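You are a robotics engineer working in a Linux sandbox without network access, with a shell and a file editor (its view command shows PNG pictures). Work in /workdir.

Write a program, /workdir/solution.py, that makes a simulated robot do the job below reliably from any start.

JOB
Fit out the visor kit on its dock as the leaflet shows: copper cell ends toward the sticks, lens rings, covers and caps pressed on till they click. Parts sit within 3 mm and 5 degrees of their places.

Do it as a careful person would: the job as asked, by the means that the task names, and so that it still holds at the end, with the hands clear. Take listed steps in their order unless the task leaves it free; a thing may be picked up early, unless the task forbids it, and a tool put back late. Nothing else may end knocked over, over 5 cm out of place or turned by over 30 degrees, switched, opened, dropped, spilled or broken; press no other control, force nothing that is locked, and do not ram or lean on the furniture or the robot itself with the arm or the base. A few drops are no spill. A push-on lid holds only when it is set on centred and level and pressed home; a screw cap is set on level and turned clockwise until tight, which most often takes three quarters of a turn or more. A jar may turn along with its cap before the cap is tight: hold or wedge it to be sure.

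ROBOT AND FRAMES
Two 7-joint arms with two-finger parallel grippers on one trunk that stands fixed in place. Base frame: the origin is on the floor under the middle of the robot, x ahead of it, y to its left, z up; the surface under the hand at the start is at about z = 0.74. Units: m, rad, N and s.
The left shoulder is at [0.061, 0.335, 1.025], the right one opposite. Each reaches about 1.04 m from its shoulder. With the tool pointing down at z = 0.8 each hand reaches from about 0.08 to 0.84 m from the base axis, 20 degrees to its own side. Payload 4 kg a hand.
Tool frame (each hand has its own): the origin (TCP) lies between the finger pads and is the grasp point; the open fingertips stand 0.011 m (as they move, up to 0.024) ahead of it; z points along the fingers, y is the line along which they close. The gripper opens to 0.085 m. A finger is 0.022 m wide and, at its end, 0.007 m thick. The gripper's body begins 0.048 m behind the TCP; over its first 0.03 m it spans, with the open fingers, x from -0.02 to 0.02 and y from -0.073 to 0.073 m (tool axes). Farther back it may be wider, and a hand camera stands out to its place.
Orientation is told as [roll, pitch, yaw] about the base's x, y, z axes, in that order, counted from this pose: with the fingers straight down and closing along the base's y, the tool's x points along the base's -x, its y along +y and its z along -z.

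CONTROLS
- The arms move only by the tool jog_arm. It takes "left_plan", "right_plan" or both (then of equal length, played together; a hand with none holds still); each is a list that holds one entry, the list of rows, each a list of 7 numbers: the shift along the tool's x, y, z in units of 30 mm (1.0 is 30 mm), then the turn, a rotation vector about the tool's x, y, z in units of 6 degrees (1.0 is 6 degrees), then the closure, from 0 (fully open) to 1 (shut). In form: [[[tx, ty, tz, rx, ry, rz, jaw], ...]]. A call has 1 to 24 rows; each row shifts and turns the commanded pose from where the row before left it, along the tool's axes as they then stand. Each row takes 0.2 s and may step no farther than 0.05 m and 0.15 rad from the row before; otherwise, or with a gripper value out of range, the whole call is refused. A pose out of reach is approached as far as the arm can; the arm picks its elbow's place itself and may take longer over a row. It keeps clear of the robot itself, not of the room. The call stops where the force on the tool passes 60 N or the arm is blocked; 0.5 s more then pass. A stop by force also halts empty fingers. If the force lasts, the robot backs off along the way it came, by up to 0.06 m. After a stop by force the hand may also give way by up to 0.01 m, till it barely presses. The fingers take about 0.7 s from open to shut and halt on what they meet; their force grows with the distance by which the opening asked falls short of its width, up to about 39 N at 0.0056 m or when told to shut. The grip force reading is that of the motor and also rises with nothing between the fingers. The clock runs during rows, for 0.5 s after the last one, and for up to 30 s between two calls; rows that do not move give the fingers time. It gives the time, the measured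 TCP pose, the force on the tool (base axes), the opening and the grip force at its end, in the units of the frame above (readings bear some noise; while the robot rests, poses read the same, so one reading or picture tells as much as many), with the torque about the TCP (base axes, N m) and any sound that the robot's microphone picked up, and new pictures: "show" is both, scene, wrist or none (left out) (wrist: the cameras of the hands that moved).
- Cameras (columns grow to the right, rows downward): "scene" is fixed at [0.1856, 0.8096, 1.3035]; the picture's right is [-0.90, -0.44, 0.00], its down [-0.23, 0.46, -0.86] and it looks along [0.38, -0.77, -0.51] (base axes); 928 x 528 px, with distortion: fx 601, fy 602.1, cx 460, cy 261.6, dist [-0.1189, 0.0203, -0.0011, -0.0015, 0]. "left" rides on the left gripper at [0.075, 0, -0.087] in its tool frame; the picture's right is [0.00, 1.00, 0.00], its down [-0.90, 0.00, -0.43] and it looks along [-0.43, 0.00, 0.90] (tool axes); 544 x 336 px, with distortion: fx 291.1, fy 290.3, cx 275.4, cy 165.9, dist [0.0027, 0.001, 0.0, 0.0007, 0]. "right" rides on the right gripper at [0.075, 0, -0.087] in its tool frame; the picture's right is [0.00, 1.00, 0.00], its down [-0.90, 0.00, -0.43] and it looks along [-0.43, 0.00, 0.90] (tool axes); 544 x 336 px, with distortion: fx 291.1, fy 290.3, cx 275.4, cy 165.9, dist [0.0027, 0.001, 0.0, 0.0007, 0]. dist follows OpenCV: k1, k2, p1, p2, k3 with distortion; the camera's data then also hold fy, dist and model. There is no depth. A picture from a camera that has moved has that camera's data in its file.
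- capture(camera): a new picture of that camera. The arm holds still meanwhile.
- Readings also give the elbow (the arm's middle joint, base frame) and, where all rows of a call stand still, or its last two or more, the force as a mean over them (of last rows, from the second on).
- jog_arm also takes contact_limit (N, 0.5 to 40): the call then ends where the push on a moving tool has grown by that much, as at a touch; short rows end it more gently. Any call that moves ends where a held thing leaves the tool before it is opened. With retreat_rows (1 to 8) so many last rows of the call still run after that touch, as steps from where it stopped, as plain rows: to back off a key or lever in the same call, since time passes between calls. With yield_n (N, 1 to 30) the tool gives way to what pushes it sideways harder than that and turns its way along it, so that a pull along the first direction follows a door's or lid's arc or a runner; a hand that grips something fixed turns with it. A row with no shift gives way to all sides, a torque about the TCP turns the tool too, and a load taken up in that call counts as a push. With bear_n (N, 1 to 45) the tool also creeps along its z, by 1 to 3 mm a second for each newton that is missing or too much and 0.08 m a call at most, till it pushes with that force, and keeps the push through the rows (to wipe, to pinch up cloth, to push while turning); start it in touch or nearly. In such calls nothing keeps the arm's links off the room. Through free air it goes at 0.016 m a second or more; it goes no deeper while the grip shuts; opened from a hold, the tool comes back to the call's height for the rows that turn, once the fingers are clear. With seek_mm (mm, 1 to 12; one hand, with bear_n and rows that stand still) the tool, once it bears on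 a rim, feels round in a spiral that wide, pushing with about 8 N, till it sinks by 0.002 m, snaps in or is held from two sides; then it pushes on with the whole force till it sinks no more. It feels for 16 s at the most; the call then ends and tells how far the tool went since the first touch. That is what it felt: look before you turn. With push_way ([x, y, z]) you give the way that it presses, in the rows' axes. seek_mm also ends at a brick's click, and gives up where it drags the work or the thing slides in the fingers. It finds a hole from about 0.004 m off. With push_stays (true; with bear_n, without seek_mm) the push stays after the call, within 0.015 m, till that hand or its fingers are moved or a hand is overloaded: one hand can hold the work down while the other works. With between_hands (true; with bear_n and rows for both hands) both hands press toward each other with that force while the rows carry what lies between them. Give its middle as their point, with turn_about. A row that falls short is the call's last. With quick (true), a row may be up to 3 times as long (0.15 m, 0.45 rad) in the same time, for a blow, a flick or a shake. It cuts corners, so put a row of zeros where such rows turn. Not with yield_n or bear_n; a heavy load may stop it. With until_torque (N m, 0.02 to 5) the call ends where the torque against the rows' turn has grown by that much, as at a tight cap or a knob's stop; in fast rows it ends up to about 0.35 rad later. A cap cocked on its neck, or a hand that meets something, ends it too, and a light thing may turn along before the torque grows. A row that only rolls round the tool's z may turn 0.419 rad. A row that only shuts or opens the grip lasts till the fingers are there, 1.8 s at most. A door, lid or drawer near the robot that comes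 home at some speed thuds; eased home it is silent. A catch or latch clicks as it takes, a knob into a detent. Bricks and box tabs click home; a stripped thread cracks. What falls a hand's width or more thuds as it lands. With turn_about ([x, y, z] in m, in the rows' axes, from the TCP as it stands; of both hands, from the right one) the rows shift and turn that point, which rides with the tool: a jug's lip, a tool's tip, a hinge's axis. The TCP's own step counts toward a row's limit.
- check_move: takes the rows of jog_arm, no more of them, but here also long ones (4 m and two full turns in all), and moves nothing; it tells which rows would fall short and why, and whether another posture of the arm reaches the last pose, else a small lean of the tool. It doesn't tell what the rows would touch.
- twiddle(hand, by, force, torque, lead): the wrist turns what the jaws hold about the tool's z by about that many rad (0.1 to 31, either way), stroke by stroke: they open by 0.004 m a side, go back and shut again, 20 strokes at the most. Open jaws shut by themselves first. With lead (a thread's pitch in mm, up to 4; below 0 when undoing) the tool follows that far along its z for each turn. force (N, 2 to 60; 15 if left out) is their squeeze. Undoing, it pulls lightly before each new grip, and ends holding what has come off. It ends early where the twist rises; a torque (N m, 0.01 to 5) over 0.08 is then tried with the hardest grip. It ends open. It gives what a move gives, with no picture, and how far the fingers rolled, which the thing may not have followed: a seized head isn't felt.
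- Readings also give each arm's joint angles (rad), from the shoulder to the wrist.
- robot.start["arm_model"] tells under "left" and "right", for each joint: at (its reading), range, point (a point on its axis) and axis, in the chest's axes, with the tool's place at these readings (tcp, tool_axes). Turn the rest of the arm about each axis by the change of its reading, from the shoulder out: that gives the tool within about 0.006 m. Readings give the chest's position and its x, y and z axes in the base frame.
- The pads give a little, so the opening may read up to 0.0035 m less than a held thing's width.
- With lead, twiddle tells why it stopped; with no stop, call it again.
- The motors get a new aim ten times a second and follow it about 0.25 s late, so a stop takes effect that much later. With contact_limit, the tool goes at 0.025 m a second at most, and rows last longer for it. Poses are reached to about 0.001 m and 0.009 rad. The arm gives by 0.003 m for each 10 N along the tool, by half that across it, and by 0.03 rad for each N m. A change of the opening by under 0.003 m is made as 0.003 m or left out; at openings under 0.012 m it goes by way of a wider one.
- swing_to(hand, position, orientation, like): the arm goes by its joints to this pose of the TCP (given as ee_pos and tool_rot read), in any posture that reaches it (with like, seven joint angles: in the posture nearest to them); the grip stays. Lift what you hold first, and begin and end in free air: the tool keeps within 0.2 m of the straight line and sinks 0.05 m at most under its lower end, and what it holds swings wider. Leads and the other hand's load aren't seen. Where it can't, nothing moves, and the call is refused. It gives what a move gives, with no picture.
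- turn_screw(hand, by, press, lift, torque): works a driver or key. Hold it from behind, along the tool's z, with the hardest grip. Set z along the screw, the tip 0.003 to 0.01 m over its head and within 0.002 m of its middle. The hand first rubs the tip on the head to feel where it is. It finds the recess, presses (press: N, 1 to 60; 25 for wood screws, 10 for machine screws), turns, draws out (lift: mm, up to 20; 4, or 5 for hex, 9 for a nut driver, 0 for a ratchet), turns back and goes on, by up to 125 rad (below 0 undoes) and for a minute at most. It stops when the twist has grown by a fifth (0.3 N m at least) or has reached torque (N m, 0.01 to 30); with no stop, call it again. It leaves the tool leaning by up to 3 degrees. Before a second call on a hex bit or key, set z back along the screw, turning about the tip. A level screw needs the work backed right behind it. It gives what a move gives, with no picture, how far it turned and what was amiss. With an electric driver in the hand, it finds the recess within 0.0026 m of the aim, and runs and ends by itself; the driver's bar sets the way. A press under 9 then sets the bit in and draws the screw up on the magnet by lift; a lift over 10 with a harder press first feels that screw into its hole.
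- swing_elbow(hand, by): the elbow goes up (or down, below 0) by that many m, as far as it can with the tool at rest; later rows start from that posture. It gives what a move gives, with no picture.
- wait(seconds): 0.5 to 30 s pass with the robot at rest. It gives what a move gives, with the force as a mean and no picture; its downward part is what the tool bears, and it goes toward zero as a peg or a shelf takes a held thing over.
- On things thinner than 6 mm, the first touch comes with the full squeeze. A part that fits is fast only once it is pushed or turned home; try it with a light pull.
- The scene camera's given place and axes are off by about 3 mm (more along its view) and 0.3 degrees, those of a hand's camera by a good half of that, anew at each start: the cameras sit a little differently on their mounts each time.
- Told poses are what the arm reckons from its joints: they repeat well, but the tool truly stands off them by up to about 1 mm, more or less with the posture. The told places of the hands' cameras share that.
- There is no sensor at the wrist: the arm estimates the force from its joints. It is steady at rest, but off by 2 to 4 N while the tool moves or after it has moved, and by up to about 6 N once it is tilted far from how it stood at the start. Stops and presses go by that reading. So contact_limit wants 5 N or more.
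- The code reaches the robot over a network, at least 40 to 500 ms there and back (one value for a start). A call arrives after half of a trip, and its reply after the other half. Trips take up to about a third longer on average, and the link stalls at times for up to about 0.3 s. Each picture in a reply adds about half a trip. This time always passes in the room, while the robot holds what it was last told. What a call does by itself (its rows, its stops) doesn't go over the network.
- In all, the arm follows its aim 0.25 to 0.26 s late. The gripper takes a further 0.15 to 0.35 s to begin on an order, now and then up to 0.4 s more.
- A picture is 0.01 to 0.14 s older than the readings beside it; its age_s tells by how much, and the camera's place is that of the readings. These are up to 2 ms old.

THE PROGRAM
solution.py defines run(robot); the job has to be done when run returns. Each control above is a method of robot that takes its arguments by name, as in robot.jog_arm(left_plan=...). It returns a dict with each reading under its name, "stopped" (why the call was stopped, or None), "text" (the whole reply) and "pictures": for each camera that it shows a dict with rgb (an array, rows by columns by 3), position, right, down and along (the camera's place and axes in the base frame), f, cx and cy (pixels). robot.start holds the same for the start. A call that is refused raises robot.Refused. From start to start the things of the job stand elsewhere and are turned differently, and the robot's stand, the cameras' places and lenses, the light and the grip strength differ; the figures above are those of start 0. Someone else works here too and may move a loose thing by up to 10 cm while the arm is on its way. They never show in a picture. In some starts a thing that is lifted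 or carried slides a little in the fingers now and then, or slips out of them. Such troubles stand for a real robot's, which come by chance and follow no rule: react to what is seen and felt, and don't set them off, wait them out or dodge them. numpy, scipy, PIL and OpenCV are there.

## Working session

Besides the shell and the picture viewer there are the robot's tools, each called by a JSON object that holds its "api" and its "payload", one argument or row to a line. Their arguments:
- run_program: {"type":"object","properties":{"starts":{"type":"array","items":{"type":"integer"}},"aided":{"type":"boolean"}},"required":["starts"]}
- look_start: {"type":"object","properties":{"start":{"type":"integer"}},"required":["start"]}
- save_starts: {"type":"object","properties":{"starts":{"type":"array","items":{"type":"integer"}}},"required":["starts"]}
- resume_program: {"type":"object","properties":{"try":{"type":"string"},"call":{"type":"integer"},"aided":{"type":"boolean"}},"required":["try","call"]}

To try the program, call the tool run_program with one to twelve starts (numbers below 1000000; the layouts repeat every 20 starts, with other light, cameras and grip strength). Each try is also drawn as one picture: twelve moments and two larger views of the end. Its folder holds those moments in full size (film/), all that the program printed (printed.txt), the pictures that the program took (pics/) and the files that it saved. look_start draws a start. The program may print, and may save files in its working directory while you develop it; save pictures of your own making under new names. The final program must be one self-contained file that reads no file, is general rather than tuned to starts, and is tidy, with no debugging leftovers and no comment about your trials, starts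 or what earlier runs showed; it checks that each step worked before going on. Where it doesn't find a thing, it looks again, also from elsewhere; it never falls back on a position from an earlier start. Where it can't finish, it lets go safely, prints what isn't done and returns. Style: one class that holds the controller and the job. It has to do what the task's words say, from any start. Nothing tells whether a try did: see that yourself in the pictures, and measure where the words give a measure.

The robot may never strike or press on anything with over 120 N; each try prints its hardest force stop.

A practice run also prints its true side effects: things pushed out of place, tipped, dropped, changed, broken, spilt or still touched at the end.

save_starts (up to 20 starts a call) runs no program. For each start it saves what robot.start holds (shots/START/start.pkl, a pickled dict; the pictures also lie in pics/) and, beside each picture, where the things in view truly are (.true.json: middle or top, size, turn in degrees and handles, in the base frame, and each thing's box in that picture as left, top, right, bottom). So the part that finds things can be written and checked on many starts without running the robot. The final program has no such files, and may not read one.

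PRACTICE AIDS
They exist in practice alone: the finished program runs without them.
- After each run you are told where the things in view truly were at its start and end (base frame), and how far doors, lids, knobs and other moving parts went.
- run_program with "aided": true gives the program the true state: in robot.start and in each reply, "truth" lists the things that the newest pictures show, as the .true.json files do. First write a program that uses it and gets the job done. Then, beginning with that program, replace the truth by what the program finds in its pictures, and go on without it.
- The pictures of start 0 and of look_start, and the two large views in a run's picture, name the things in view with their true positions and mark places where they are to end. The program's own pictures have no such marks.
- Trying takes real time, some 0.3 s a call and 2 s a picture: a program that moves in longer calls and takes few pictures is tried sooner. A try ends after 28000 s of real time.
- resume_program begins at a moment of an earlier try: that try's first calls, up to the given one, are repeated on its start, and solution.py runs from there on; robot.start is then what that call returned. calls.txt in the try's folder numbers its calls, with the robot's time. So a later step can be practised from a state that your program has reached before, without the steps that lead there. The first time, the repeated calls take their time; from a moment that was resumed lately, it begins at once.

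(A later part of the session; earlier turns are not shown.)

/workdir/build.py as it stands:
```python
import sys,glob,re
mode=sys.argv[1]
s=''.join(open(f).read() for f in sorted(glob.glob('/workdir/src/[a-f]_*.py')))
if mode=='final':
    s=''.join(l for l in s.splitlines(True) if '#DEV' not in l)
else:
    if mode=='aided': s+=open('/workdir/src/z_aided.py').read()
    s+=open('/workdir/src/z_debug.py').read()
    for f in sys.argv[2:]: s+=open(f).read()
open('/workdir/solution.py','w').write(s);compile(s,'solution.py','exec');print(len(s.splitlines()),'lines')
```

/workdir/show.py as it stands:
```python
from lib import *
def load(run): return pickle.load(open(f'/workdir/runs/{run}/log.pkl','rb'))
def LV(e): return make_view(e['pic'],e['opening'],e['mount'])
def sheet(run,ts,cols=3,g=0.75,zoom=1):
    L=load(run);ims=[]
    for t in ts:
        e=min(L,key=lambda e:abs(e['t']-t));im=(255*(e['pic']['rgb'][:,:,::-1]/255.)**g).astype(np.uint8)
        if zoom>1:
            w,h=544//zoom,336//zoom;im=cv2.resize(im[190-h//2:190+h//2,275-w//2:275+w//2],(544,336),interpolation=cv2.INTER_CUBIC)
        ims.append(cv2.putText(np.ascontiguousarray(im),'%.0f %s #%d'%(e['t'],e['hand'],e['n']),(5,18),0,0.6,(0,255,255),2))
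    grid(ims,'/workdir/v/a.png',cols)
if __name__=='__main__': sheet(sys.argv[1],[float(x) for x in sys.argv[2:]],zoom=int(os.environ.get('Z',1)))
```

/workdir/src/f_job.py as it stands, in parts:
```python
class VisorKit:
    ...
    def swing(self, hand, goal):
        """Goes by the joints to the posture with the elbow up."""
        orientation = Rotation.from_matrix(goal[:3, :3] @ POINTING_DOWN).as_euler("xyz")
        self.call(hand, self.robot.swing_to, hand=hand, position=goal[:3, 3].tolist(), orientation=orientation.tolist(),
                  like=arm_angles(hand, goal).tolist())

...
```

```bash
cd /workdir && python3 build.py final && awk 'length>120{print FILENAME": "FNR": "length}' solution.py; grep -n "DEV\|note(\|report(" solution.py; python3 - <<'EOF'
import ast,re
s=open('/workdir/solution.py').read()
t=ast.parse(s)
names=[n.name for n in ast.walk(t) if isinstance(n,(ast.FunctionDef,ast.ClassDef))]
for n in t.body:
    if isinstance(n,ast.Assign):
        for x in ast.walk(n.targets[0]):
            if isinstance(x,ast.Name): names.append(x.id)
for n in names:
    c=len(re.findall(r'\b'+n+r'\b',s))
    if c<2: print('unused',n)
# unused locals / args
for f in ast.walk(t):
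    if isinstance(f,ast.FunctionDef):
        st={x.id for x in ast.walk(f) if isinstance(x,ast.Name) and isinstance(x.ctx,ast.Store)}|{a.arg for a in f.args.args}
        ld={x.id for x in ast.walk(f) if isinstance(x,ast.Name) and isinstance(x.ctx,ast.Load)}
        u=st-ld-{'_','self'}
        if u: print(f.name,u)
EOF
python3 -m pyflakes solution.py 2>&1 | head; cp -r src src_v28
```

```text
1889 lines
unused __init__
python3.13: No module named pyflakes
```

{"api": "run_program", "payload": {
  "starts": [400,401,402,403,404,405,406,407,408,409],
  "aided": false
}}

```text
start 400: the program ran to its end; ended at 864 s after 555 calls; force stops 0; side effects: none; picture: runs/027_start400/film.png
truly, at the start (base frame, m): charging dock middle [0.526, 0.032, 0.76], turned -89.0 degrees; trial visor middle [0.732, 0.127, 0.777], turned -90.0 degrees; face pad middle [0.732, -0.088, 0.762], turned -90.0 degrees; power pack middle [0.591, -0.323, 0.773], turned 146.0 degrees; control wand middle [0.565, 0.244, 0.764], turned -94.0 degrees; battery cell middle [0.554, 0.32, 0.756], turned -100.0 degrees; control wand middle [0.565, -0.2, 0.764], turned -86.0 degrees; battery cell middle [0.726, -0.423, 0.747], turned -89.0 degrees; blue lens ring middle [0.685, -0.228, 0.756], turned -90.0 degrees; cell cover middle [0.498, 0.387, 0.751], turned 115.0 degrees; stick cap middle [0.774, 0.299, 0.756], turned 82.0 degrees; red lens ring middle [0.696, 0.394, 0.755], turned -79.0 degrees; cell cover middle [0.536, -0.321, 0.755], turned -154.0 degrees; stick cap middle [0.784, -0.21, 0.756], turned 20.0 degrees; visor kit board middle [0.64, 0.022, 0.75], turned -90.0 degrees
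truly, at the end (base frame, m): charging dock middle [0.528, 0.032, 0.76], turned -89.0 degrees; trial visor middle [0.55, 0.032, 0.791], turned -89.0 degrees; face pad middle [0.549, 0.032, 0.821], turned -89.0 degrees; power pack middle [0.474, 0.031, 0.785], turned 91.0 degrees; control wand middle [0.525, 0.161, 0.777], turned -89.0 degrees; control wand middle [0.53, -0.097, 0.777], turned -89.0 degrees; blue lens ring middle [0.551, 0.064, 0.818], turned -136.0 degrees; cell cover middle [0.497, 0.161, 0.787], turned 91.0 degrees; stick cap middle [0.567, 0.162, 0.793], turned 8.0 degrees; red lens ring middle [0.552, 0.0, 0.818], turned 38.0 degrees; cell cover middle [0.502, -0.097, 0.787], turned 91.0 degrees; visor kit board middle [0.641, 0.022, 0.75], turned -90.0 degrees
Trying again: the visor slipped out of the fingers.
Trying again: the visor does not sit right.
The kit is fitted out.

start 401: the program ran to its end; ended at 828 s after 485 calls; force stops 0; side effects: none; picture: runs/027_start401/film.png
truly, at the start (base frame, m): charging dock middle [0.627, -0.036, 0.761], turned -89.0 degrees; trial visor middle [0.786, 0.071, 0.777], turned -89.0 degrees; face pad middle [0.788, -0.144, 0.762], turned -89.0 degrees; power pack middle [0.743, -0.35, 0.773], turned 154.0 degrees; control wand middle [0.618, 0.186, 0.764], turned -93.0 degrees; battery cell middle [0.751, 0.22, 0.756], turned -131.0 degrees; control wand middle [0.622, -0.258, 0.764], turned -85.0 degrees; battery cell middle [0.632, -0.395, 0.756], turned -177.0 degrees; blue lens ring middle [0.742, -0.285, 0.756], turned -89.0 degrees; cell cover middle [0.539, 0.331, 0.752], turned 96.0 degrees; stick cap middle [0.81, 0.202, 0.756], turned -1.0 degrees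; red lens ring middle [0.792, 0.317, 0.756], turned 163.0 degrees; cell cover middle [0.57, -0.409, 0.754], turned 27.0 degrees; stick cap middle [0.646, -0.318, 0.756], turned 68.0 degrees; visor kit board middle [0.695, -0.035, 0.75], turned -89.0 degrees
truly, at the end (base frame, m): charging dock middle [0.629, -0.036, 0.761], turned -89.0 degrees; trial visor middle [0.651, -0.036, 0.791], turned -89.0 degrees; face pad middle [0.652, -0.036, 0.822], turned -89.0 degrees; power pack middle [0.576, -0.037, 0.787], turned 91.0 degrees; control wand middle [0.628, 0.093, 0.778], turned -89.0 degrees; control wand middle [0.631, -0.166, 0.778], turned -89.0 degrees; blue lens ring middle [0.653, -0.004, 0.819], turned 175.0 degrees; cell cover middle [0.603, -0.166, 0.789], turned -90.0 degrees; stick cap middle [0.67, 0.093, 0.793], turned -32.0 degrees; red lens ring middle [0.654, -0.068, 0.819], turned 135.0 degrees; cell cover middle [0.6, 0.093, 0.789], turned 91.0 degrees; visor kit board middle [0.696, -0.035, 0.75], turned -89.0 degrees
Trying again: the visor slipped out of the fingers.
The kit is fitted out.

start 402: the program ran to its end; ended at 935 s after 512 calls; force stops 0; side effects: none; picture: runs/027_start402/film.png
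truly, at the start (base frame, m): charging dock middle [0.491, 0.009, 0.759], turned -176.0 degrees; trial visor middle [0.741, 0.143, 0.777], turned -91.0 degrees; face pad middle [0.739, -0.072, 0.762], turned -91.0 degrees; power pack middle [0.793, -0.303, 0.773], turned -112.0 degrees; control wand middle [0.516, 0.299, 0.764], turned -45.0 degrees; battery cell middle [0.465, 0.162, 0.747], turned -138.0 degrees; control wand middle [0.57, -0.182, 0.764], turned -87.0 degrees; battery cell middle [0.724, -0.343, 0.753], turned -3.0 degrees; blue lens ring middle [0.69, -0.212, 0.756], turned -91.0 degrees; cell cover middle [0.57, 0.401, 0.755], turned 91.0 degrees; stick cap middle [0.799, 0.399, 0.756], turned 41.0 degrees; red lens ring middle [0.763, 0.324, 0.756], turned -126.0 degrees; cell cover middle [0.511, -0.304, 0.755], turned -177.0 degrees; stick cap middle [0.5, -0.125, 0.756], turned -135.0 degrees; visor kit board middle [0.648, 0.039, 0.75], turned -91.0 degrees
truly, at the end (base frame, m): charging dock middle [0.492, 0.009, 0.759], turned -176.0 degrees; trial visor middle [0.493, -0.013, 0.789], turned -176.0 degrees; face pad middle [0.492, -0.012, 0.82], turned -176.0 degrees; power pack middle [0.488, 0.062, 0.785], turned 4.0 degrees; control wand middle [0.62, 0.017, 0.782], turned -176.0 degrees; control wand middle [0.362, 0.001, 0.771], turned -176.0 degrees; blue lens ring middle [0.523, -0.013, 0.818], turned 176.0 degrees; cell cover middle [0.359, 0.029, 0.781], turned 4.0 degrees; stick cap middle [0.622, -0.024, 0.796], turned -92.0 degrees; red lens ring middle [0.46, -0.017, 0.815], turned 73.0 degrees; cell cover middle [0.618, 0.045, 0.792], turned 4.0 degrees; stick cap middle [0.364, -0.041, 0.785], turned -73.0 degrees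; visor kit board middle [0.649, 0.039, 0.75], turned -91.0 degrees
The kit is fitted out.

start 403: the program ran to its end; ended at 883 s after 497 calls; force stops 0; side effects: none; picture: runs/027_start403/film.png
truly, at the start (base frame, m): charging dock middle [0.572, -0.028, 0.761], turned -90.0 degrees; trial visor middle [0.732, 0.077, 0.777], turned -90.0 degrees; face pad middle [0.743, -0.148, 0.762], turned 100.0 degrees; power pack middle [0.612, -0.32, 0.773], turned -16.0 degrees; control wand middle [0.565, 0.194, 0.764], turned -94.0 degrees; battery cell middle [0.759, 0.257, 0.756], turned -74.0 degrees; control wand middle [0.495, -0.318, 0.764], turned 93.0 degrees; battery cell middle [0.643, -0.395, 0.756], turned 136.0 degrees; blue lens ring middle [0.747, -0.385, 0.756], turned 74.0 degrees; cell cover middle [0.508, 0.262, 0.755], turned 102.0 degrees; stick cap middle [0.608, 0.351, 0.747], turned -158.0 degrees; red lens ring middle [0.769, 0.344, 0.755], turned 55.0 degrees; cell cover middle [0.496, -0.406, 0.751], turned -86.0 degrees; stick cap middle [0.703, -0.272, 0.756], turned -70.0 degrees; visor kit board middle [0.64, -0.028, 0.75], turned -90.0 degrees
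truly, at the end (base frame, m): charging dock middle [0.573, -0.028, 0.761], turned -90.0 degrees; trial visor middle [0.595, -0.027, 0.791], turned -90.0 degrees; face pad middle [0.595, -0.027, 0.822], turned -91.0 degrees; power pack middle [0.521, -0.027, 0.787], turned -90.0 degrees; control wand middle [0.573, -0.157, 0.778], turned -90.0 degrees; control wand middle [0.574, 0.101, 0.778], turned -90.0 degrees; blue lens ring middle [0.598, 0.005, 0.819], turned 14.0 degrees; cell cover middle [0.546, 0.101, 0.789], turned 90.0 degrees; stick cap middle [0.616, 0.101, 0.793], turned 67.0 degrees; red lens ring middle [0.597, -0.059, 0.819], turned -44.0 degrees; cell cover middle [0.545, -0.157, 0.789], turned 89.0 degrees; visor kit board middle [0.641, -0.028, 0.75], turned -90.0 degrees
The kit is fitted out.

start 404: the program ran to its end; ended at 992 s after 492 calls; force stops 0; side effects: none; picture: runs/027_start404/film.png
truly, at the start (base frame, m): charging dock middle [0.623, -0.008, 0.761], turned -91.0 degrees; trial visor middle [0.785, 0.094, 0.777], turned -91.0 degrees; face pad middle [0.781, -0.121, 0.762], turned -91.0 degrees; power pack middle [0.718, -0.333, 0.773], turned 94.0 degrees; control wand middle [0.606, 0.217, 0.764], turned -93.0 degrees; battery cell middle [0.759, 0.308, 0.756], turned -103.0 degrees; control wand middle [0.537, -0.209, 0.765], turned 89.0 degrees; battery cell middle [0.625, -0.367, 0.756], turned 150.0 degrees; blue lens ring middle [0.731, -0.26, 0.756], turned -91.0 degrees; cell cover middle [0.594, 0.338, 0.755], turned 59.0 degrees; stick cap middle [0.842, 0.222, 0.756], turned 174.0 degrees; red lens ring middle [0.848, 0.346, 0.753], turned 105.0 degrees; cell cover middle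 [0.538, -0.3, 0.755], turned 3.0 degrees; stick cap middle [0.776, -0.377, 0.756], turned -102.0 degrees; visor kit board middle [0.691, -0.01, 0.75], turned -91.0 degrees
truly, at the end (base frame, m): charging dock middle [0.625, -0.008, 0.761], turned -91.0 degrees; trial visor middle [0.648, -0.008, 0.791], turned -91.0 degrees; face pad middle [0.647, -0.009, 0.822], turned -91.0 degrees; power pack middle [0.573, -0.007, 0.787], turned 89.0 degrees; control wand middle [0.629, 0.122, 0.778], turned -91.0 degrees; control wand middle [0.624, -0.137, 0.778], turned -91.0 degrees; blue lens ring middle [0.651, 0.023, 0.819], turned -17.0 degrees; cell cover middle [0.601, 0.123, 0.789], turned 89.0 degrees; stick cap middle [0.671, 0.122, 0.793], turned 63.0 degrees; red lens ring middle [0.649, -0.041, 0.819], turned 59.0 degrees; cell cover middle [0.596, -0.137, 0.789], turned 89.0 degrees; visor kit board middle [0.693, -0.01, 0.75], turned -91.0 degrees
The kit is fitted out.

start 405: the program ran to its end; ended at 1168 s after 655 calls; force stops 0; side effects: none; picture: runs/027_start405/film.png
truly, at the start (base frame, m): charging dock middle [0.563, 0.068, 0.761], turned -91.0 degrees; trial visor middle [0.724, 0.171, 0.777], turned -91.0 degrees; face pad middle [0.722, -0.044, 0.762], turned -91.0 degrees; power pack middle [0.649, -0.337, 0.755], turned -41.0 degrees; control wand middle [0.532, 0.342, 0.764], turned 174.0 degrees; battery cell middle [0.582, 0.487, 0.747], turned -74.0 degrees; control wand middle [0.554, -0.154, 0.764], turned -87.0 degrees; battery cell middle [0.6, -0.23, 0.756], turned -73.0 degrees; blue lens ring middle [0.674, -0.183, 0.756], turned -91.0 degrees; cell cover middle [0.78, 0.343, 0.755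], turned -76.0 degrees; stick cap middle [0.64, 0.347, 0.756], turned 175.0 degrees; red lens ring middle [0.682, 0.432, 0.756], turned -81.0 degrees; cell cover middle [0.766, -0.251, 0.755], turned -148.0 degrees; stick cap middle [0.591, -0.313, 0.749], turned 0.0 degrees; visor kit board middle [0.631, 0.067, 0.75], turned -91.0 degrees
truly, at the end (base frame, m): charging dock middle [0.565, 0.068, 0.761], turned -91.0 degrees; trial visor middle [0.587, 0.068, 0.791], turned -91.0 degrees; face pad middle [0.587, 0.068, 0.822], turned -91.0 degrees; power pack middle [0.512, 0.069, 0.787], turned -90.0 degrees; control wand middle [0.565, 0.198, 0.778], turned -91.0 degrees; control wand middle [0.564, -0.063, 0.778], turned -91.0 degrees; blue lens ring middle [0.59, 0.1, 0.819], turned -153.0 degrees; cell cover middle [0.537, 0.198, 0.789], turned -90.0 degrees; stick cap middle [0.607, 0.198, 0.793], turned -148.0 degrees; red lens ring middle [0.589, 0.036, 0.819], turned 150.0 degrees; cell cover middle [0.536, -0.062, 0.789], turned -91.0 degrees; visor kit board middle [0.632, 0.067, 0.75], turned -91.0 degrees
Trying again: the cover slipped out of the fingers.
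The kit is fitted out.

start 406: the program ran to its end; ended at 1153 s after 623 calls; force stops 0; side effects: none; picture: runs/027_start406/film.png
truly, at the start (base frame, m): charging dock middle [0.494, 0.094, 0.759], turned 7.0 degrees; trial visor middle [0.732, 0.127, 0.777], turned -90.0 degrees; face pad middle [0.732, -0.088, 0.762], turned -90.0 degrees; power pack middle [0.692, -0.256, 0.773], turned 27.0 degrees; control wand middle [0.542, 0.271, 0.764], turned -174.0 degrees; battery cell middle [0.696, 0.386, 0.756], turned -106.0 degrees; control wand middle [0.569, -0.102, 0.764], turned 70.0 degrees; battery cell middle [0.623, -0.198, 0.756], turned 35.0 degrees; blue lens ring middle [0.7, -0.355, 0.754], turned 78.0 degrees; cell cover middle [0.512, 0.398, 0.754], turned -39.0 degrees; stick cap middle [0.584, -0.03, 0.756], turned -124.0 degrees; red lens ring middle [0.626, 0.283, 0.756], turned 41.0 degrees; cell cover middle [0.519, -0.352, 0.754], turned -143.0 degrees; stick cap middle [0.519, -0.194, 0.756], turned -167.0 degrees; visor kit board middle [0.64, 0.022, 0.75], turned -90.0 degrees
truly, at the end (base frame, m): charging dock middle [0.495, 0.095, 0.759], turned 7.0 degrees; trial visor middle [0.492, 0.117, 0.789], turned 7.0 degrees; face pad middle [0.491, 0.117, 0.82], turned 7.0 degrees; control wand middle [0.366, 0.08, 0.775], turned 7.0 degrees; control wand middle [0.623, 0.11, 0.778], turned 6.0 degrees; blue lens ring middle [0.459, 0.115, 0.816], turned -37.0 degrees; cell cover middle [0.37, 0.052, 0.785], turned -173.0 degrees; stick cap middle [0.619, 0.152, 0.793], turned 96.0 degrees; red lens ring middle [0.523, 0.123, 0.817], turned 81.0 degrees; cell cover middle [0.626, 0.082,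 0.789], turned 6.0 degrees; stick cap middle [0.361, 0.121, 0.789], turned 25.0 degrees; visor kit board middle [0.641, 0.022, 0.75], turned -90.0 degrees
Trying again: the wand slipped out of the fingers.
Trying again: no grip on the wand.
Trying again: the pack slipped out of the fingers.
The kit is fitted out.

start 407: the program ran to its end; ended at 922 s after 534 calls; force stops 0; side effects: none; picture: runs/027_start407/film.png
truly, at the start (base frame, m): charging dock middle [0.5, -0.004, 0.759], turned 9.0 degrees; trial visor middle [0.738, 0.177, 0.777], turned -91.0 degrees; face pad middle [0.735, -0.038, 0.762], turned -91.0 degrees; power pack middle [0.602, -0.223, 0.773], turned -8.0 degrees; control wand middle [0.573, 0.296, 0.764], turned -95.0 degrees; battery cell middle [0.693, 0.37, 0.756], turned 62.0 degrees; control wand middle [0.566, -0.148, 0.764], turned -87.0 degrees; battery cell middle [0.606, -0.281, 0.756], turned -113.0 degrees; blue lens ring middle [0.705, -0.178, 0.756], turned 53.0 degrees; cell cover middle [0.53, 0.36, 0.755], turned -92.0 degrees; stick cap middle [0.677, 0.302, 0.756], turned 109.0 degrees; red lens ring middle [0.501, 0.449, 0.752], turned -145.0 degrees; cell cover middle [0.501, -0.266, 0.755], turned 59.0 degrees; stick cap middle [0.776, -0.287, 0.756], turned -61.0 degrees; visor kit board middle [0.645, 0.073, 0.75], turned -91.0 degrees; visor kit leaflet middle [0.919, 0.031, 0.873], turned -89.0 degrees
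truly, at the end (base frame, m): charging dock middle [0.503, -0.004, 0.759], turned 9.0 degrees; trial visor middle [0.5, 0.017, 0.79], turned 9.0 degrees; face pad middle [0.499, 0.018, 0.82], turned 9.0 degrees; control wand middle [0.631, 0.016, 0.779], turned 9.0 degrees; control wand middle [0.374, -0.024, 0.775], turned 8.0 degrees; blue lens ring middle [0.467, 0.014, 0.816], turned 85.0 degrees; cell cover middle [0.635, -0.012, 0.789], turned 9.0 degrees; stick cap middle [0.625, 0.057, 0.793], turned 115.0 degrees; red lens ring middle [0.531, 0.024, 0.817], turned -82.0 degrees; cell cover middle [0.378, -0.052, 0.785], turned -171.0 degrees; stick cap middle [0.368, 0.018, 0.789], turned 35.0 degrees; visor kit board middle [0.646, 0.073, 0.75], turned -91.0 degrees
The kit is fitted out.

start 408: the program ran to its end; ended at 907 s after 558 calls; force stops 0; side effects: none; picture: runs/027_start408/film.png
truly, at the start (base frame, m): charging dock middle [0.561, -0.017, 0.761], turned -89.0 degrees; trial visor middle [0.72, 0.09, 0.777], turned -89.0 degrees; face pad middle [0.722, -0.125, 0.762], turned -89.0 degrees; power pack middle [0.789, -0.425, 0.75], turned -153.0 degrees; control wand middle [0.509, 0.201, 0.764], turned -88.0 degrees; battery cell middle [0.514, 0.336, 0.756], turned -116.0 degrees; control wand middle [0.601, -0.241, 0.764], turned -90.0 degrees; battery cell middle [0.636, -0.296, 0.756], turned -82.0 degrees; blue lens ring middle [0.709, -0.317, 0.756], turned -11.0 degrees; cell cover middle [0.729, 0.344, 0.755], turned -144.0 degrees; stick cap middle [0.623, 0.227, 0.756], turned 104.0 degrees; red lens ring middle [0.727, 0.246, 0.756], turned -64.0 degrees; cell cover middle [0.542, -0.292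, 0.755], turned -88.0 degrees; stick cap middle [0.608, -0.34, 0.756], turned 6.0 degrees; visor kit board middle [0.629, -0.016, 0.75], turned -89.0 degrees; visor kit leaflet middle [0.908, 0.014, 0.873], turned -93.0 degrees
truly, at the end (base frame, m): charging dock middle [0.562, -0.017, 0.761], turned -89.0 degrees; trial visor middle [0.585, -0.016, 0.791], turned -90.0 degrees; face pad middle [0.585, -0.017, 0.822], turned -90.0 degrees; power pack middle [0.51, -0.018, 0.787], turned -89.0 degrees; control wand middle [0.564, -0.147, 0.778], turned -89.0 degrees; control wand middle [0.562, 0.114, 0.778], turned -89.0 degrees; blue lens ring middle [0.587, 0.016, 0.819], turned -74.0 degrees; cell cover middle [0.536, -0.147, 0.789], turned -89.0 degrees; stick cap middle [0.604, 0.115, 0.793], turned 16.0 degrees; red lens ring middle [0.587, -0.048, 0.819], turned 158.0 degrees; cell cover middle [0.534, 0.114, 0.789], turned -89.0 degrees; visor kit board middle [0.63, -0.016, 0.75], turned -89.0 degrees
The kit is fitted out.

start 409: the program ran to its end; ended at 1108 s after 638 calls; force stops 0; side effects: none; picture: runs/027_start409/film.png
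truly, at the start (base frame, m): charging dock middle [0.482, -0.041, 0.759], turned -3.0 degrees; trial visor middle [0.732, 0.077, 0.777], turned -90.0 degrees; face pad middle [0.732, -0.138, 0.762], turned -90.0 degrees; power pack middle [0.788, -0.316, 0.773], turned 163.0 degrees; control wand middle [0.506, 0.273, 0.764], turned -81.0 degrees; battery cell middle [0.79, 0.268, 0.756], turned 116.0 degrees; control wand middle [0.565, -0.25, 0.764], turned -86.0 degrees; battery cell middle [0.578, -0.354, 0.756], turned -15.0 degrees; blue lens ring middle [0.685, -0.278, 0.756], turned -90.0 degrees; cell cover middle [0.594, 0.35, 0.753], turned 141.0 degrees; stick cap middle [0.511, 0.191, 0.756], turned 140.0 degrees; red lens ring middle [0.699, 0.325, 0.756], turned -5.0 degrees; cell cover middle [0.5, -0.35, 0.755], turned -141.0 degrees; stick cap middle [0.678, -0.394, 0.756], turned -21.0 degrees; visor kit board middle [0.64, -0.028, 0.75], turned -90.0 degrees
truly, at the end (base frame, m): charging dock middle [0.482, -0.041, 0.759], turned -3.0 degrees; trial visor middle [0.482, -0.019, 0.789], turned -3.0 degrees; face pad middle [0.48, -0.02, 0.82], turned -3.0 degrees; power pack middle [0.478, -0.094, 0.785], turned 177.0 degrees; control wand middle [0.61, -0.047, 0.782], turned -3.0 degrees; control wand middle [0.351, -0.034, 0.771], turned -3.0 degrees; blue lens ring middle [0.449, -0.016, 0.815], turned -62.0 degrees; cell cover middle [0.349, -0.062, 0.781], turned 176.0 degrees; stick cap middle [0.353, 0.008, 0.785], turned 138.0 degrees; red lens ring middle [0.513, -0.019, 0.818], turned 22.0 degrees; cell cover middle [0.609, -0.075, 0.792], turned 177.0 degrees; stick cap middle [0.612, -0.005, 0.796], turned 37.0 degrees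; visor kit board middle [0.64, -0.028, 0.75], turned -90.0 degrees
Trying again: the cover slipped out of the fingers.
Trying again: no grip on the cover.
Trying again: no grip on the cover.
Trying again: the cover is not where it was.
The kit is fitted out.
```

```bash
cd /workdir && ls runs/027_start400 runs/027_start400/film; ls runs/027_start400/pics | tail -20; cat fin.py
```

```text
runs/027_start400:
calls.txt
film
film.png
pics
printed.txt
solution.py

runs/027_start400/film:
00_0s.png
01_28s.png
02_90s.png
03_113s.png
04_153s.png
05_222s.png
06_278s.png
07_386s.png
08_478s.png
09_591s.png
10_809s.png
11_864s.png
575_right.json
575_right.png
577_right.json
577_right.png
584_left.json
584_left.png
586_left.json
586_left.png
588_left.json
588_left.png
590_left.json
590_left.png
593_right.json
593_right.png
595_right.json
595_right.png
598_right.json
598_right.png
600_right.json
600_right.png
"""fin.py RUNPREFIX: best picture of the finished kit of each debug run -> v/a.png"""
from show import *
ims=[]
for d in sorted(glob.glob(f'runs/{sys.argv[1]}*')):
    L=load(d[5:]);dock=dict(L[-1]['things'])['dock'];P=carry(dock,np.array([(x,y,.03) for x in(-.165,.165) for y in(-.078,.078)]))
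    def sc(e):
        p=project(LV(e),P);return np.abs((p-(272,120))/(272,168)).max()
    e=min(L[-8:],key=sc);p=project(LV(e),P);c=p.mean(0);h=max(np.ptp(p[:,0]),np.ptp(p[:,1])*1.33)*.56
    M=np.array([[200/h,0,200-c[0]*200/h],[0,200/h,150-c[1]*200/h]])
    im=cv2.warpAffine((255*(e['pic']['rgb'][:,:,::-1]/255.)**.75).astype(np.uint8),M,(400,300),flags=cv2.INTER_CUBIC)
    ims.append(cv2.putText(im,d[14:],(5,18),0,.6,(0,255,255),2))
grid(ims,'v/a.png',4)
```

View /workdir/runs/027_start406/film.png

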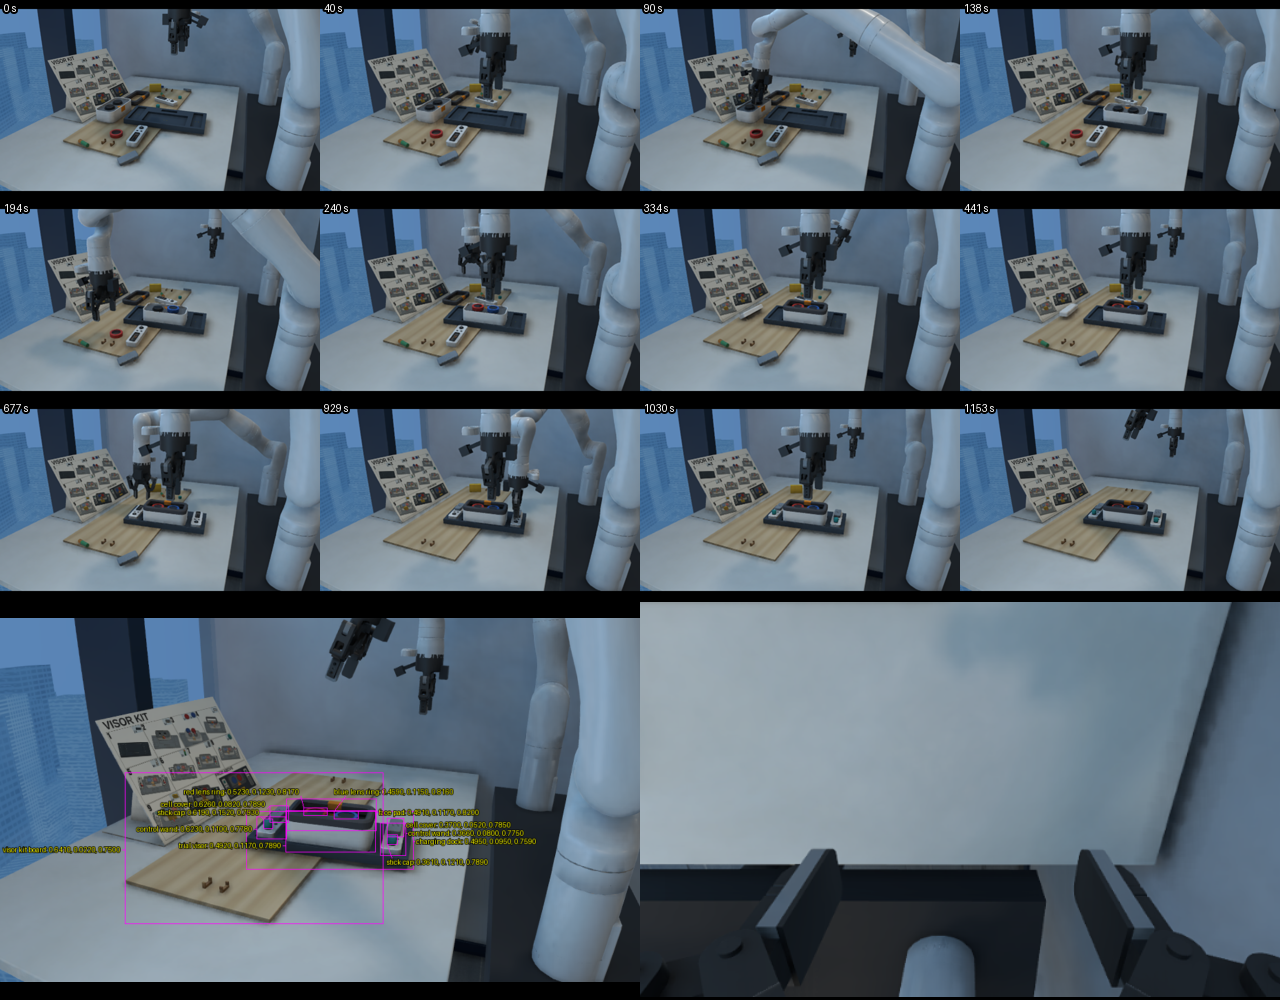

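```bash
cd /workdir && cat runs/027_start400/pics/600_right.json; cat > fin2.py <<'EOF'
"""fin2.py RUNPREFIX start:x:y ... : the last survey's best pictures of the kit (any build) -> v/a.png"""
import sys,glob,json,cv2,numpy as np
ims=[]
for a in sys.argv[2:]:
    s,x,y=a.split(':');d=f'runs/{sys.argv[1]}_start{s}';P=np.array([float(x),float(y),0.79])
    fs=sorted(glob.glob(d+'/pics/*.json'),key=lambda f:int(f.split('/')[-1].split('_')[0]))[-8:]
    c=[]
    for f in fs:
        j=json.load(open(f));j=j.get('camera',j) if isinstance(j.get('camera'),dict) else j
        A=np.array([j['right'],j['down'],j['along']]);l=A@(P-np.array(j['position']))
        p=l[:2]/l[2]*j['f']+(j['cx'],j['cy']);c.append((np.abs((p-(272,130))/(272,130)).max(),f,p,j['f']*0.19/l[2]))
    c.sort(key=lambda e:e[0]);_,f,p,h=c[0]
    im=cv2.imread(f[:-4]+'png');M=np.array([[240/h,0,240-p[0]*240/h],[0,240/h,190-p[1]*240/h]])
    im=cv2.warpAffine((255*(im/255.)**.75).astype(np.uint8),M,(480,380),flags=cv2.INTER_CUBIC)
    ims.append(cv2.putText(im,s,(5,18),0,.6,(0,255,255),2))
while len(ims)%4: ims.append(ims[0]*0)
cv2.imwrite('v/a.png',np.vstack([np.hstack(ims[i:i+4]) for i in range(0,len(ims),4)]))
EOF
python3 fin2.py 027 400:.528:.032 401:.629:-.036 402:.492:.009 403:.573:-.028 404:.625:-.008 405:.565:.068 406:.495:.095 407:.503:-.004 408:.562:-.017 409:.482:-.041
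```

```text
{"position": [0.5206, -0.3069, 1.1], "right": [0.0003, -1.0, 0.0033], "down": [-0.9989, -0.0001, 0.0461], "along": [-0.0461, -0.0034, -0.9989], "f": 291.1, "cx": 275.4, "cy": 165.9, "fy": 290.3, "dist": [0.0027, 0.001, 0.0, 0.0007, 0], "model": "radial", "age_s": 0.113}
```

View /workdir/v/a.png

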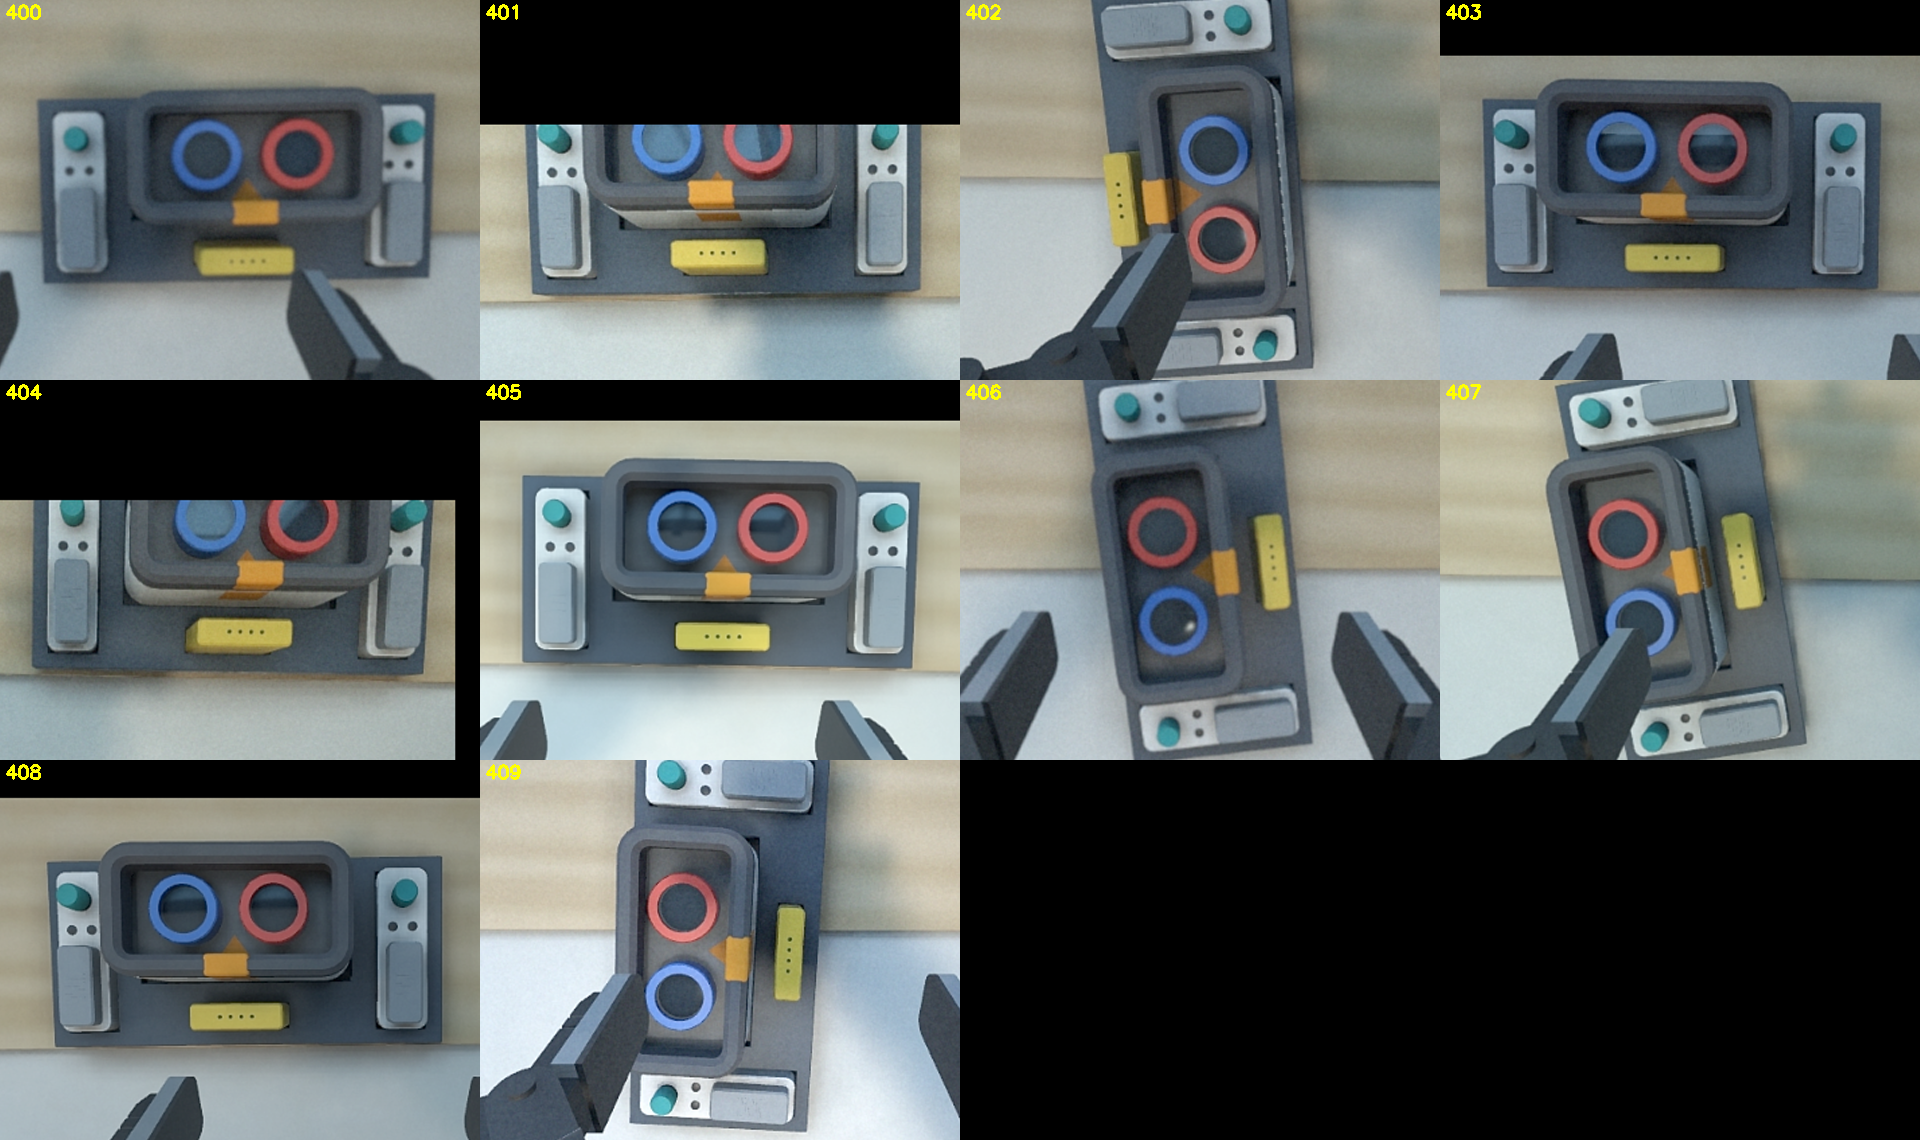

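```bash
cd /workdir && sed -n 1,5p runs/027_start400/calls.txt; sed -n 300,330p runs/027_start400/calls.txt | cut -c1-220; grep -ci "click\|snap" runs/027_start40*/calls.txt; ls runs/027_start400/pics | wc -l
```

```text
1 7.7 s swing_to
2 15.7 s swing_to
3 18.0 s jog_arm
4 19.6 s jog_arm
5 19.7 s capture
300 470.5 s swing_elbow
301 473.5 s jog_arm
302 473.6 s capture
303 474.8 s swing_elbow
304 476.2 s jog_arm
305 476.4 s capture
306 478.2 s jog_arm
307 478.3 s capture
308 479.6 s jog_arm
309 481.9 s jog_arm
310 484.3 s jog_arm
311 486.7 s jog_arm
312 487.5 s jog_arm
313 489.1 s jog_arm
314 490.3 s jog_arm
315 491.2 s jog_arm
316 492.4 s jog_arm
317 493.2 s jog_arm
318 495.4 s jog_arm
319 497.8 s jog_arm
320 500.2 s jog_arm
321 502.6 s jog_arm
322 505.0 s jog_arm
323 507.4 s jog_arm
324 508.2 s jog_arm
325 509.4 s jog_arm
326 510.3 s jog_arm
327 511.9 s jog_arm
328 512.7 s jog_arm
329 512.8 s capture
330 514.0 s jog_arm
runs/027_start400/calls.txt:0
runs/027_start401/calls.txt:0
runs/027_start402/calls.txt:0
runs/027_start403/calls.txt:0
runs/027_start404/calls.txt:0
runs/027_start405/calls.txt:0
runs/027_start406/calls.txt:0
runs/027_start407/calls.txt:0
runs/027_start408/calls.txt:0
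runs/027_start409/calls.txt:0
272
```

```bash
cd /workdir && cat > cells.py <<'EOF'
"""cells.py RUNPREFIX start:x:y:yaw ... : last picture of each cell lying in its wand -> v/a.png (stick end up)"""
import sys,glob,json,cv2,numpy as np
ims=[]
for a in sys.argv[2:]:
    s,x,y,yaw=a.split(':');d=f'runs/{sys.argv[1]}_start{s}';c,n=np.cos(np.radians(float(yaw))),np.sin(np.radians(float(yaw)))
    R=np.array([[c,-n,0],[n,c,0],[0,0,1]]);O=np.array([float(x),float(y),0.782])
    fs=sorted([f for f in glob.glob(d+'/pics/*.json') if 'scene' not in f and 'true' not in f],key=lambda f:int(f.split('/')[-1].split('_')[0]))
    for side in(-1,1):
        g=np.stack(np.meshgrid(np.linspace(-.035,.035,140)+side*.13,np.linspace(.07,-.07,280),[0.]),-1)[:,:,0]@R.T+O
        best=np.zeros((280,140,3),np.uint8)
        for f in fs:
            j=json.load(open(f));A=np.array([j['right'],j['down'],j['along']]);l=(g-np.array(j['position']))@A.T
            if l[...,2].min()<0.05 or l[...,2].mean()>0.3: continue
            p=(l[...,:2]/l[...,2:]*j['f']+(j['cx'],j['cy'])).astype(np.float32)
            if p.min()<-40 or p[...,0].max()>580 or p[...,1].max()>380: continue
            im=cv2.remap(cv2.imread(f[:-4]+'png'),p[...,0],p[...,1],cv2.INTER_LINEAR);w=im[130:260,50:90].astype(float)+4
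            gr=((w[...,1]/w[...,2]>1.45)&(w[...,1]/w[...,0]>1.1)).mean();o=((w[...,2]/w[...,1]>1.15)&(w[...,1]/w[...,0]>1.35)).mean()
            if gr>0.15 and o>0.06: best=im
        ims.append(cv2.putText((255*(best/255.)**.75).astype(np.uint8),s,(5,18),0,.6,(0,255,255),2))
while len(ims)%10: ims.append(ims[0]*0)
cv2.imwrite('v/a.png',np.vstack([np.hstack(ims[i:i+10]) for i in range(0,len(ims),10)]))
EOF
python3 cells.py 027 400:.528:.032:-89 401:.629:-.036:-89 402:.492:.009:-176 403:.573:-.028:-90 404:.625:-.008:-91 405:.565:.068:-91 406:.495:.095:7 407:.503:-.004:9 408:.562:-.017:-89 409:.482:-.041:-3
```

```text
(no output)
```

View /workdir/v/a.png

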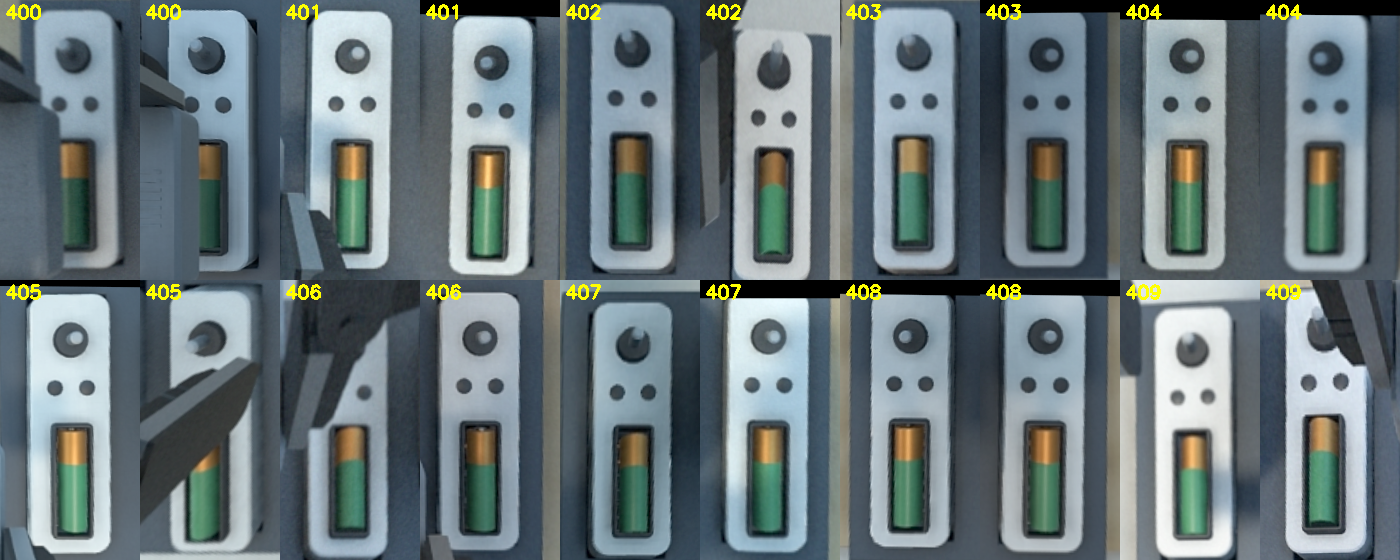

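View /workdir/runs/027_start400/film.png

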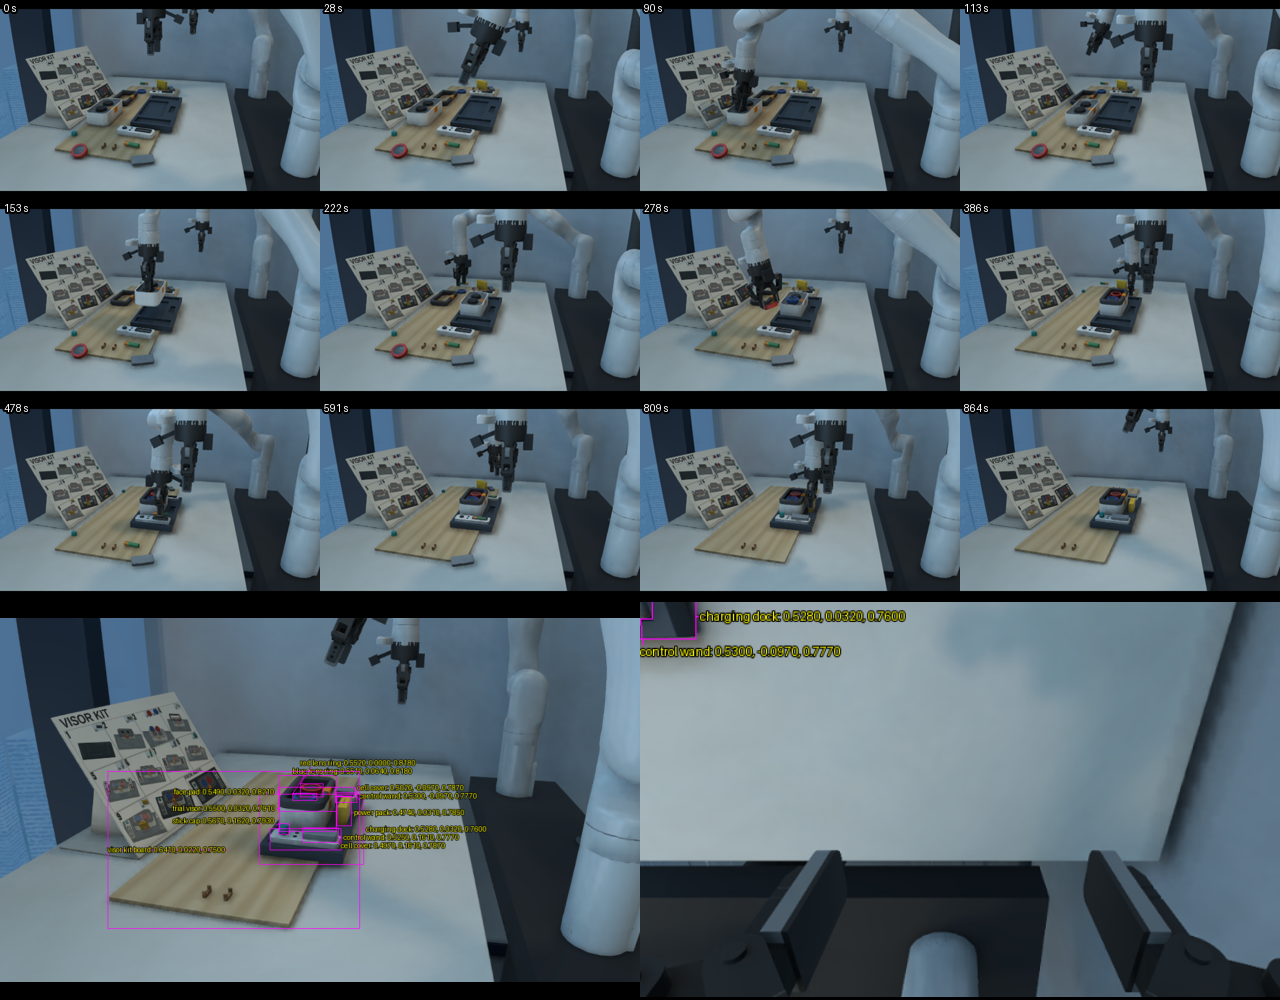

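```bash
cd /workdir && sed -n 24,75p runs/027_start400/calls.txt | tr '\n' ';'; echo; sed -n 24,75p runs/027_start401/calls.txt | tr '\n' ';'; echo; grep -l "visor slipped" runs/*/printed.txt runs/*/notes.txt 2>/dev/null; grep -h "slipped" runs/02[1-57]*/printed.txt | sort | uniq -c; ls -d runs/02[1-57]* | wc -l
```

```text
24 43.2 s capture;25 44.2 s jog_arm;26 45.4 s jog_arm;27 46.8 s jog_arm;28 46.9 s capture;29 78.3 s jog_arm;30 80.7 s jog_arm;31 82.3 s jog_arm;32 82.4 s capture;33 83.7 s jog_arm;34 83.8 s capture;35 85.7 s jog_arm;36 87.5 s jog_arm;37 87.6 s capture;38 89.9 s jog_arm;39 91.3 s jog_arm;40 92.5 s jog_arm;41 94.2 s jog_arm;42 95.0 s jog_arm;43 96.6 s jog_arm;44 98.4 s jog_arm;45 98.5 s capture;46 100.5 s jog_arm;47 100.6 s capture;48 103.1 s jog_arm;49 103.2 s capture;50 105.3 s jog_arm;51 105.4 s capture;52 106.9 s jog_arm;53 110.2 s jog_arm;54 110.3 s capture;55 113.2 s jog_arm;56 113.2 s capture;57 115.7 s jog_arm;58 116.9 s jog_arm;59 117.0 s capture;60 118.4 s swing_elbow;61 120.5 s jog_arm;62 120.6 s capture;63 133.8 s jog_arm;64 136.0 s jog_arm;65 137.2 s swing_elbow;66 138.6 s jog_arm;67 138.7 s capture;68 140.0 s jog_arm;69 140.1 s capture;70 144.4 s jog_arm;71 145.4 s jog_arm;72 145.5 s capture;73 148.0 s jog_arm;74 149.4 s jog_arm;75 150.8 s jog_arm;
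24 45.8 s capture;25 47.1 s jog_arm;26 48.3 s jog_arm;27 49.6 s jog_arm;28 49.9 s capture;29 81.5 s jog_arm;30 83.9 s jog_arm;31 86.3 s jog_arm;32 86.5 s capture;33 88.2 s jog_arm;34 88.5 s capture;35 90.7 s jog_arm;36 91.9 s jog_arm;37 92.1 s capture;38 94.6 s jog_arm;39 96.0 s jog_arm;40 97.4 s jog_arm;41 99.5 s jog_arm;42 99.8 s capture;43 101.5 s jog_arm;44 102.5 s jog_arm;45 104.2 s jog_arm;46 106.6 s jog_arm;47 106.8 s capture;48 109.1 s jog_arm;49 109.4 s capture;50 112.1 s jog_arm;51 112.3 s capture;52 115.4 s jog_arm;53 115.7 s capture;54 117.5 s jog_arm;55 121.1 s jog_arm;56 121.4 s capture;57 124.5 s jog_arm;58 124.7 s capture;59 126.7 s jog_arm;60 128.2 s swing_elbow;61 130.3 s jog_arm;62 130.5 s capture;63 132.8 s jog_arm;64 133.1 s capture;65 141.4 s jog_arm;66 141.7 s capture;67 143.2 s jog_arm;68 143.5 s capture;69 147.9 s jog_arm;70 148.2 s capture;71 149.8 s jog_arm;72 150.0 s capture;73 152.8 s jog_arm;74 153.8 s jog_arm;75 154.1 s capture;
runs/027_start400/printed.txt
runs/027_start401/printed.txt
runs/022_start81/notes.txt
runs/022_start91/notes.txt
runs/026_start311/notes.txt
      1 Trying again: the cell slipped out of the fingers.
      3 Trying again: the cover slipped out of the fingers.
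      1 Trying again: the pack slipped out of the fingers.
      2 Trying again: the visor slipped out of the fingers.
      4 Trying again: the wand slipped out of the fingers.
50
```

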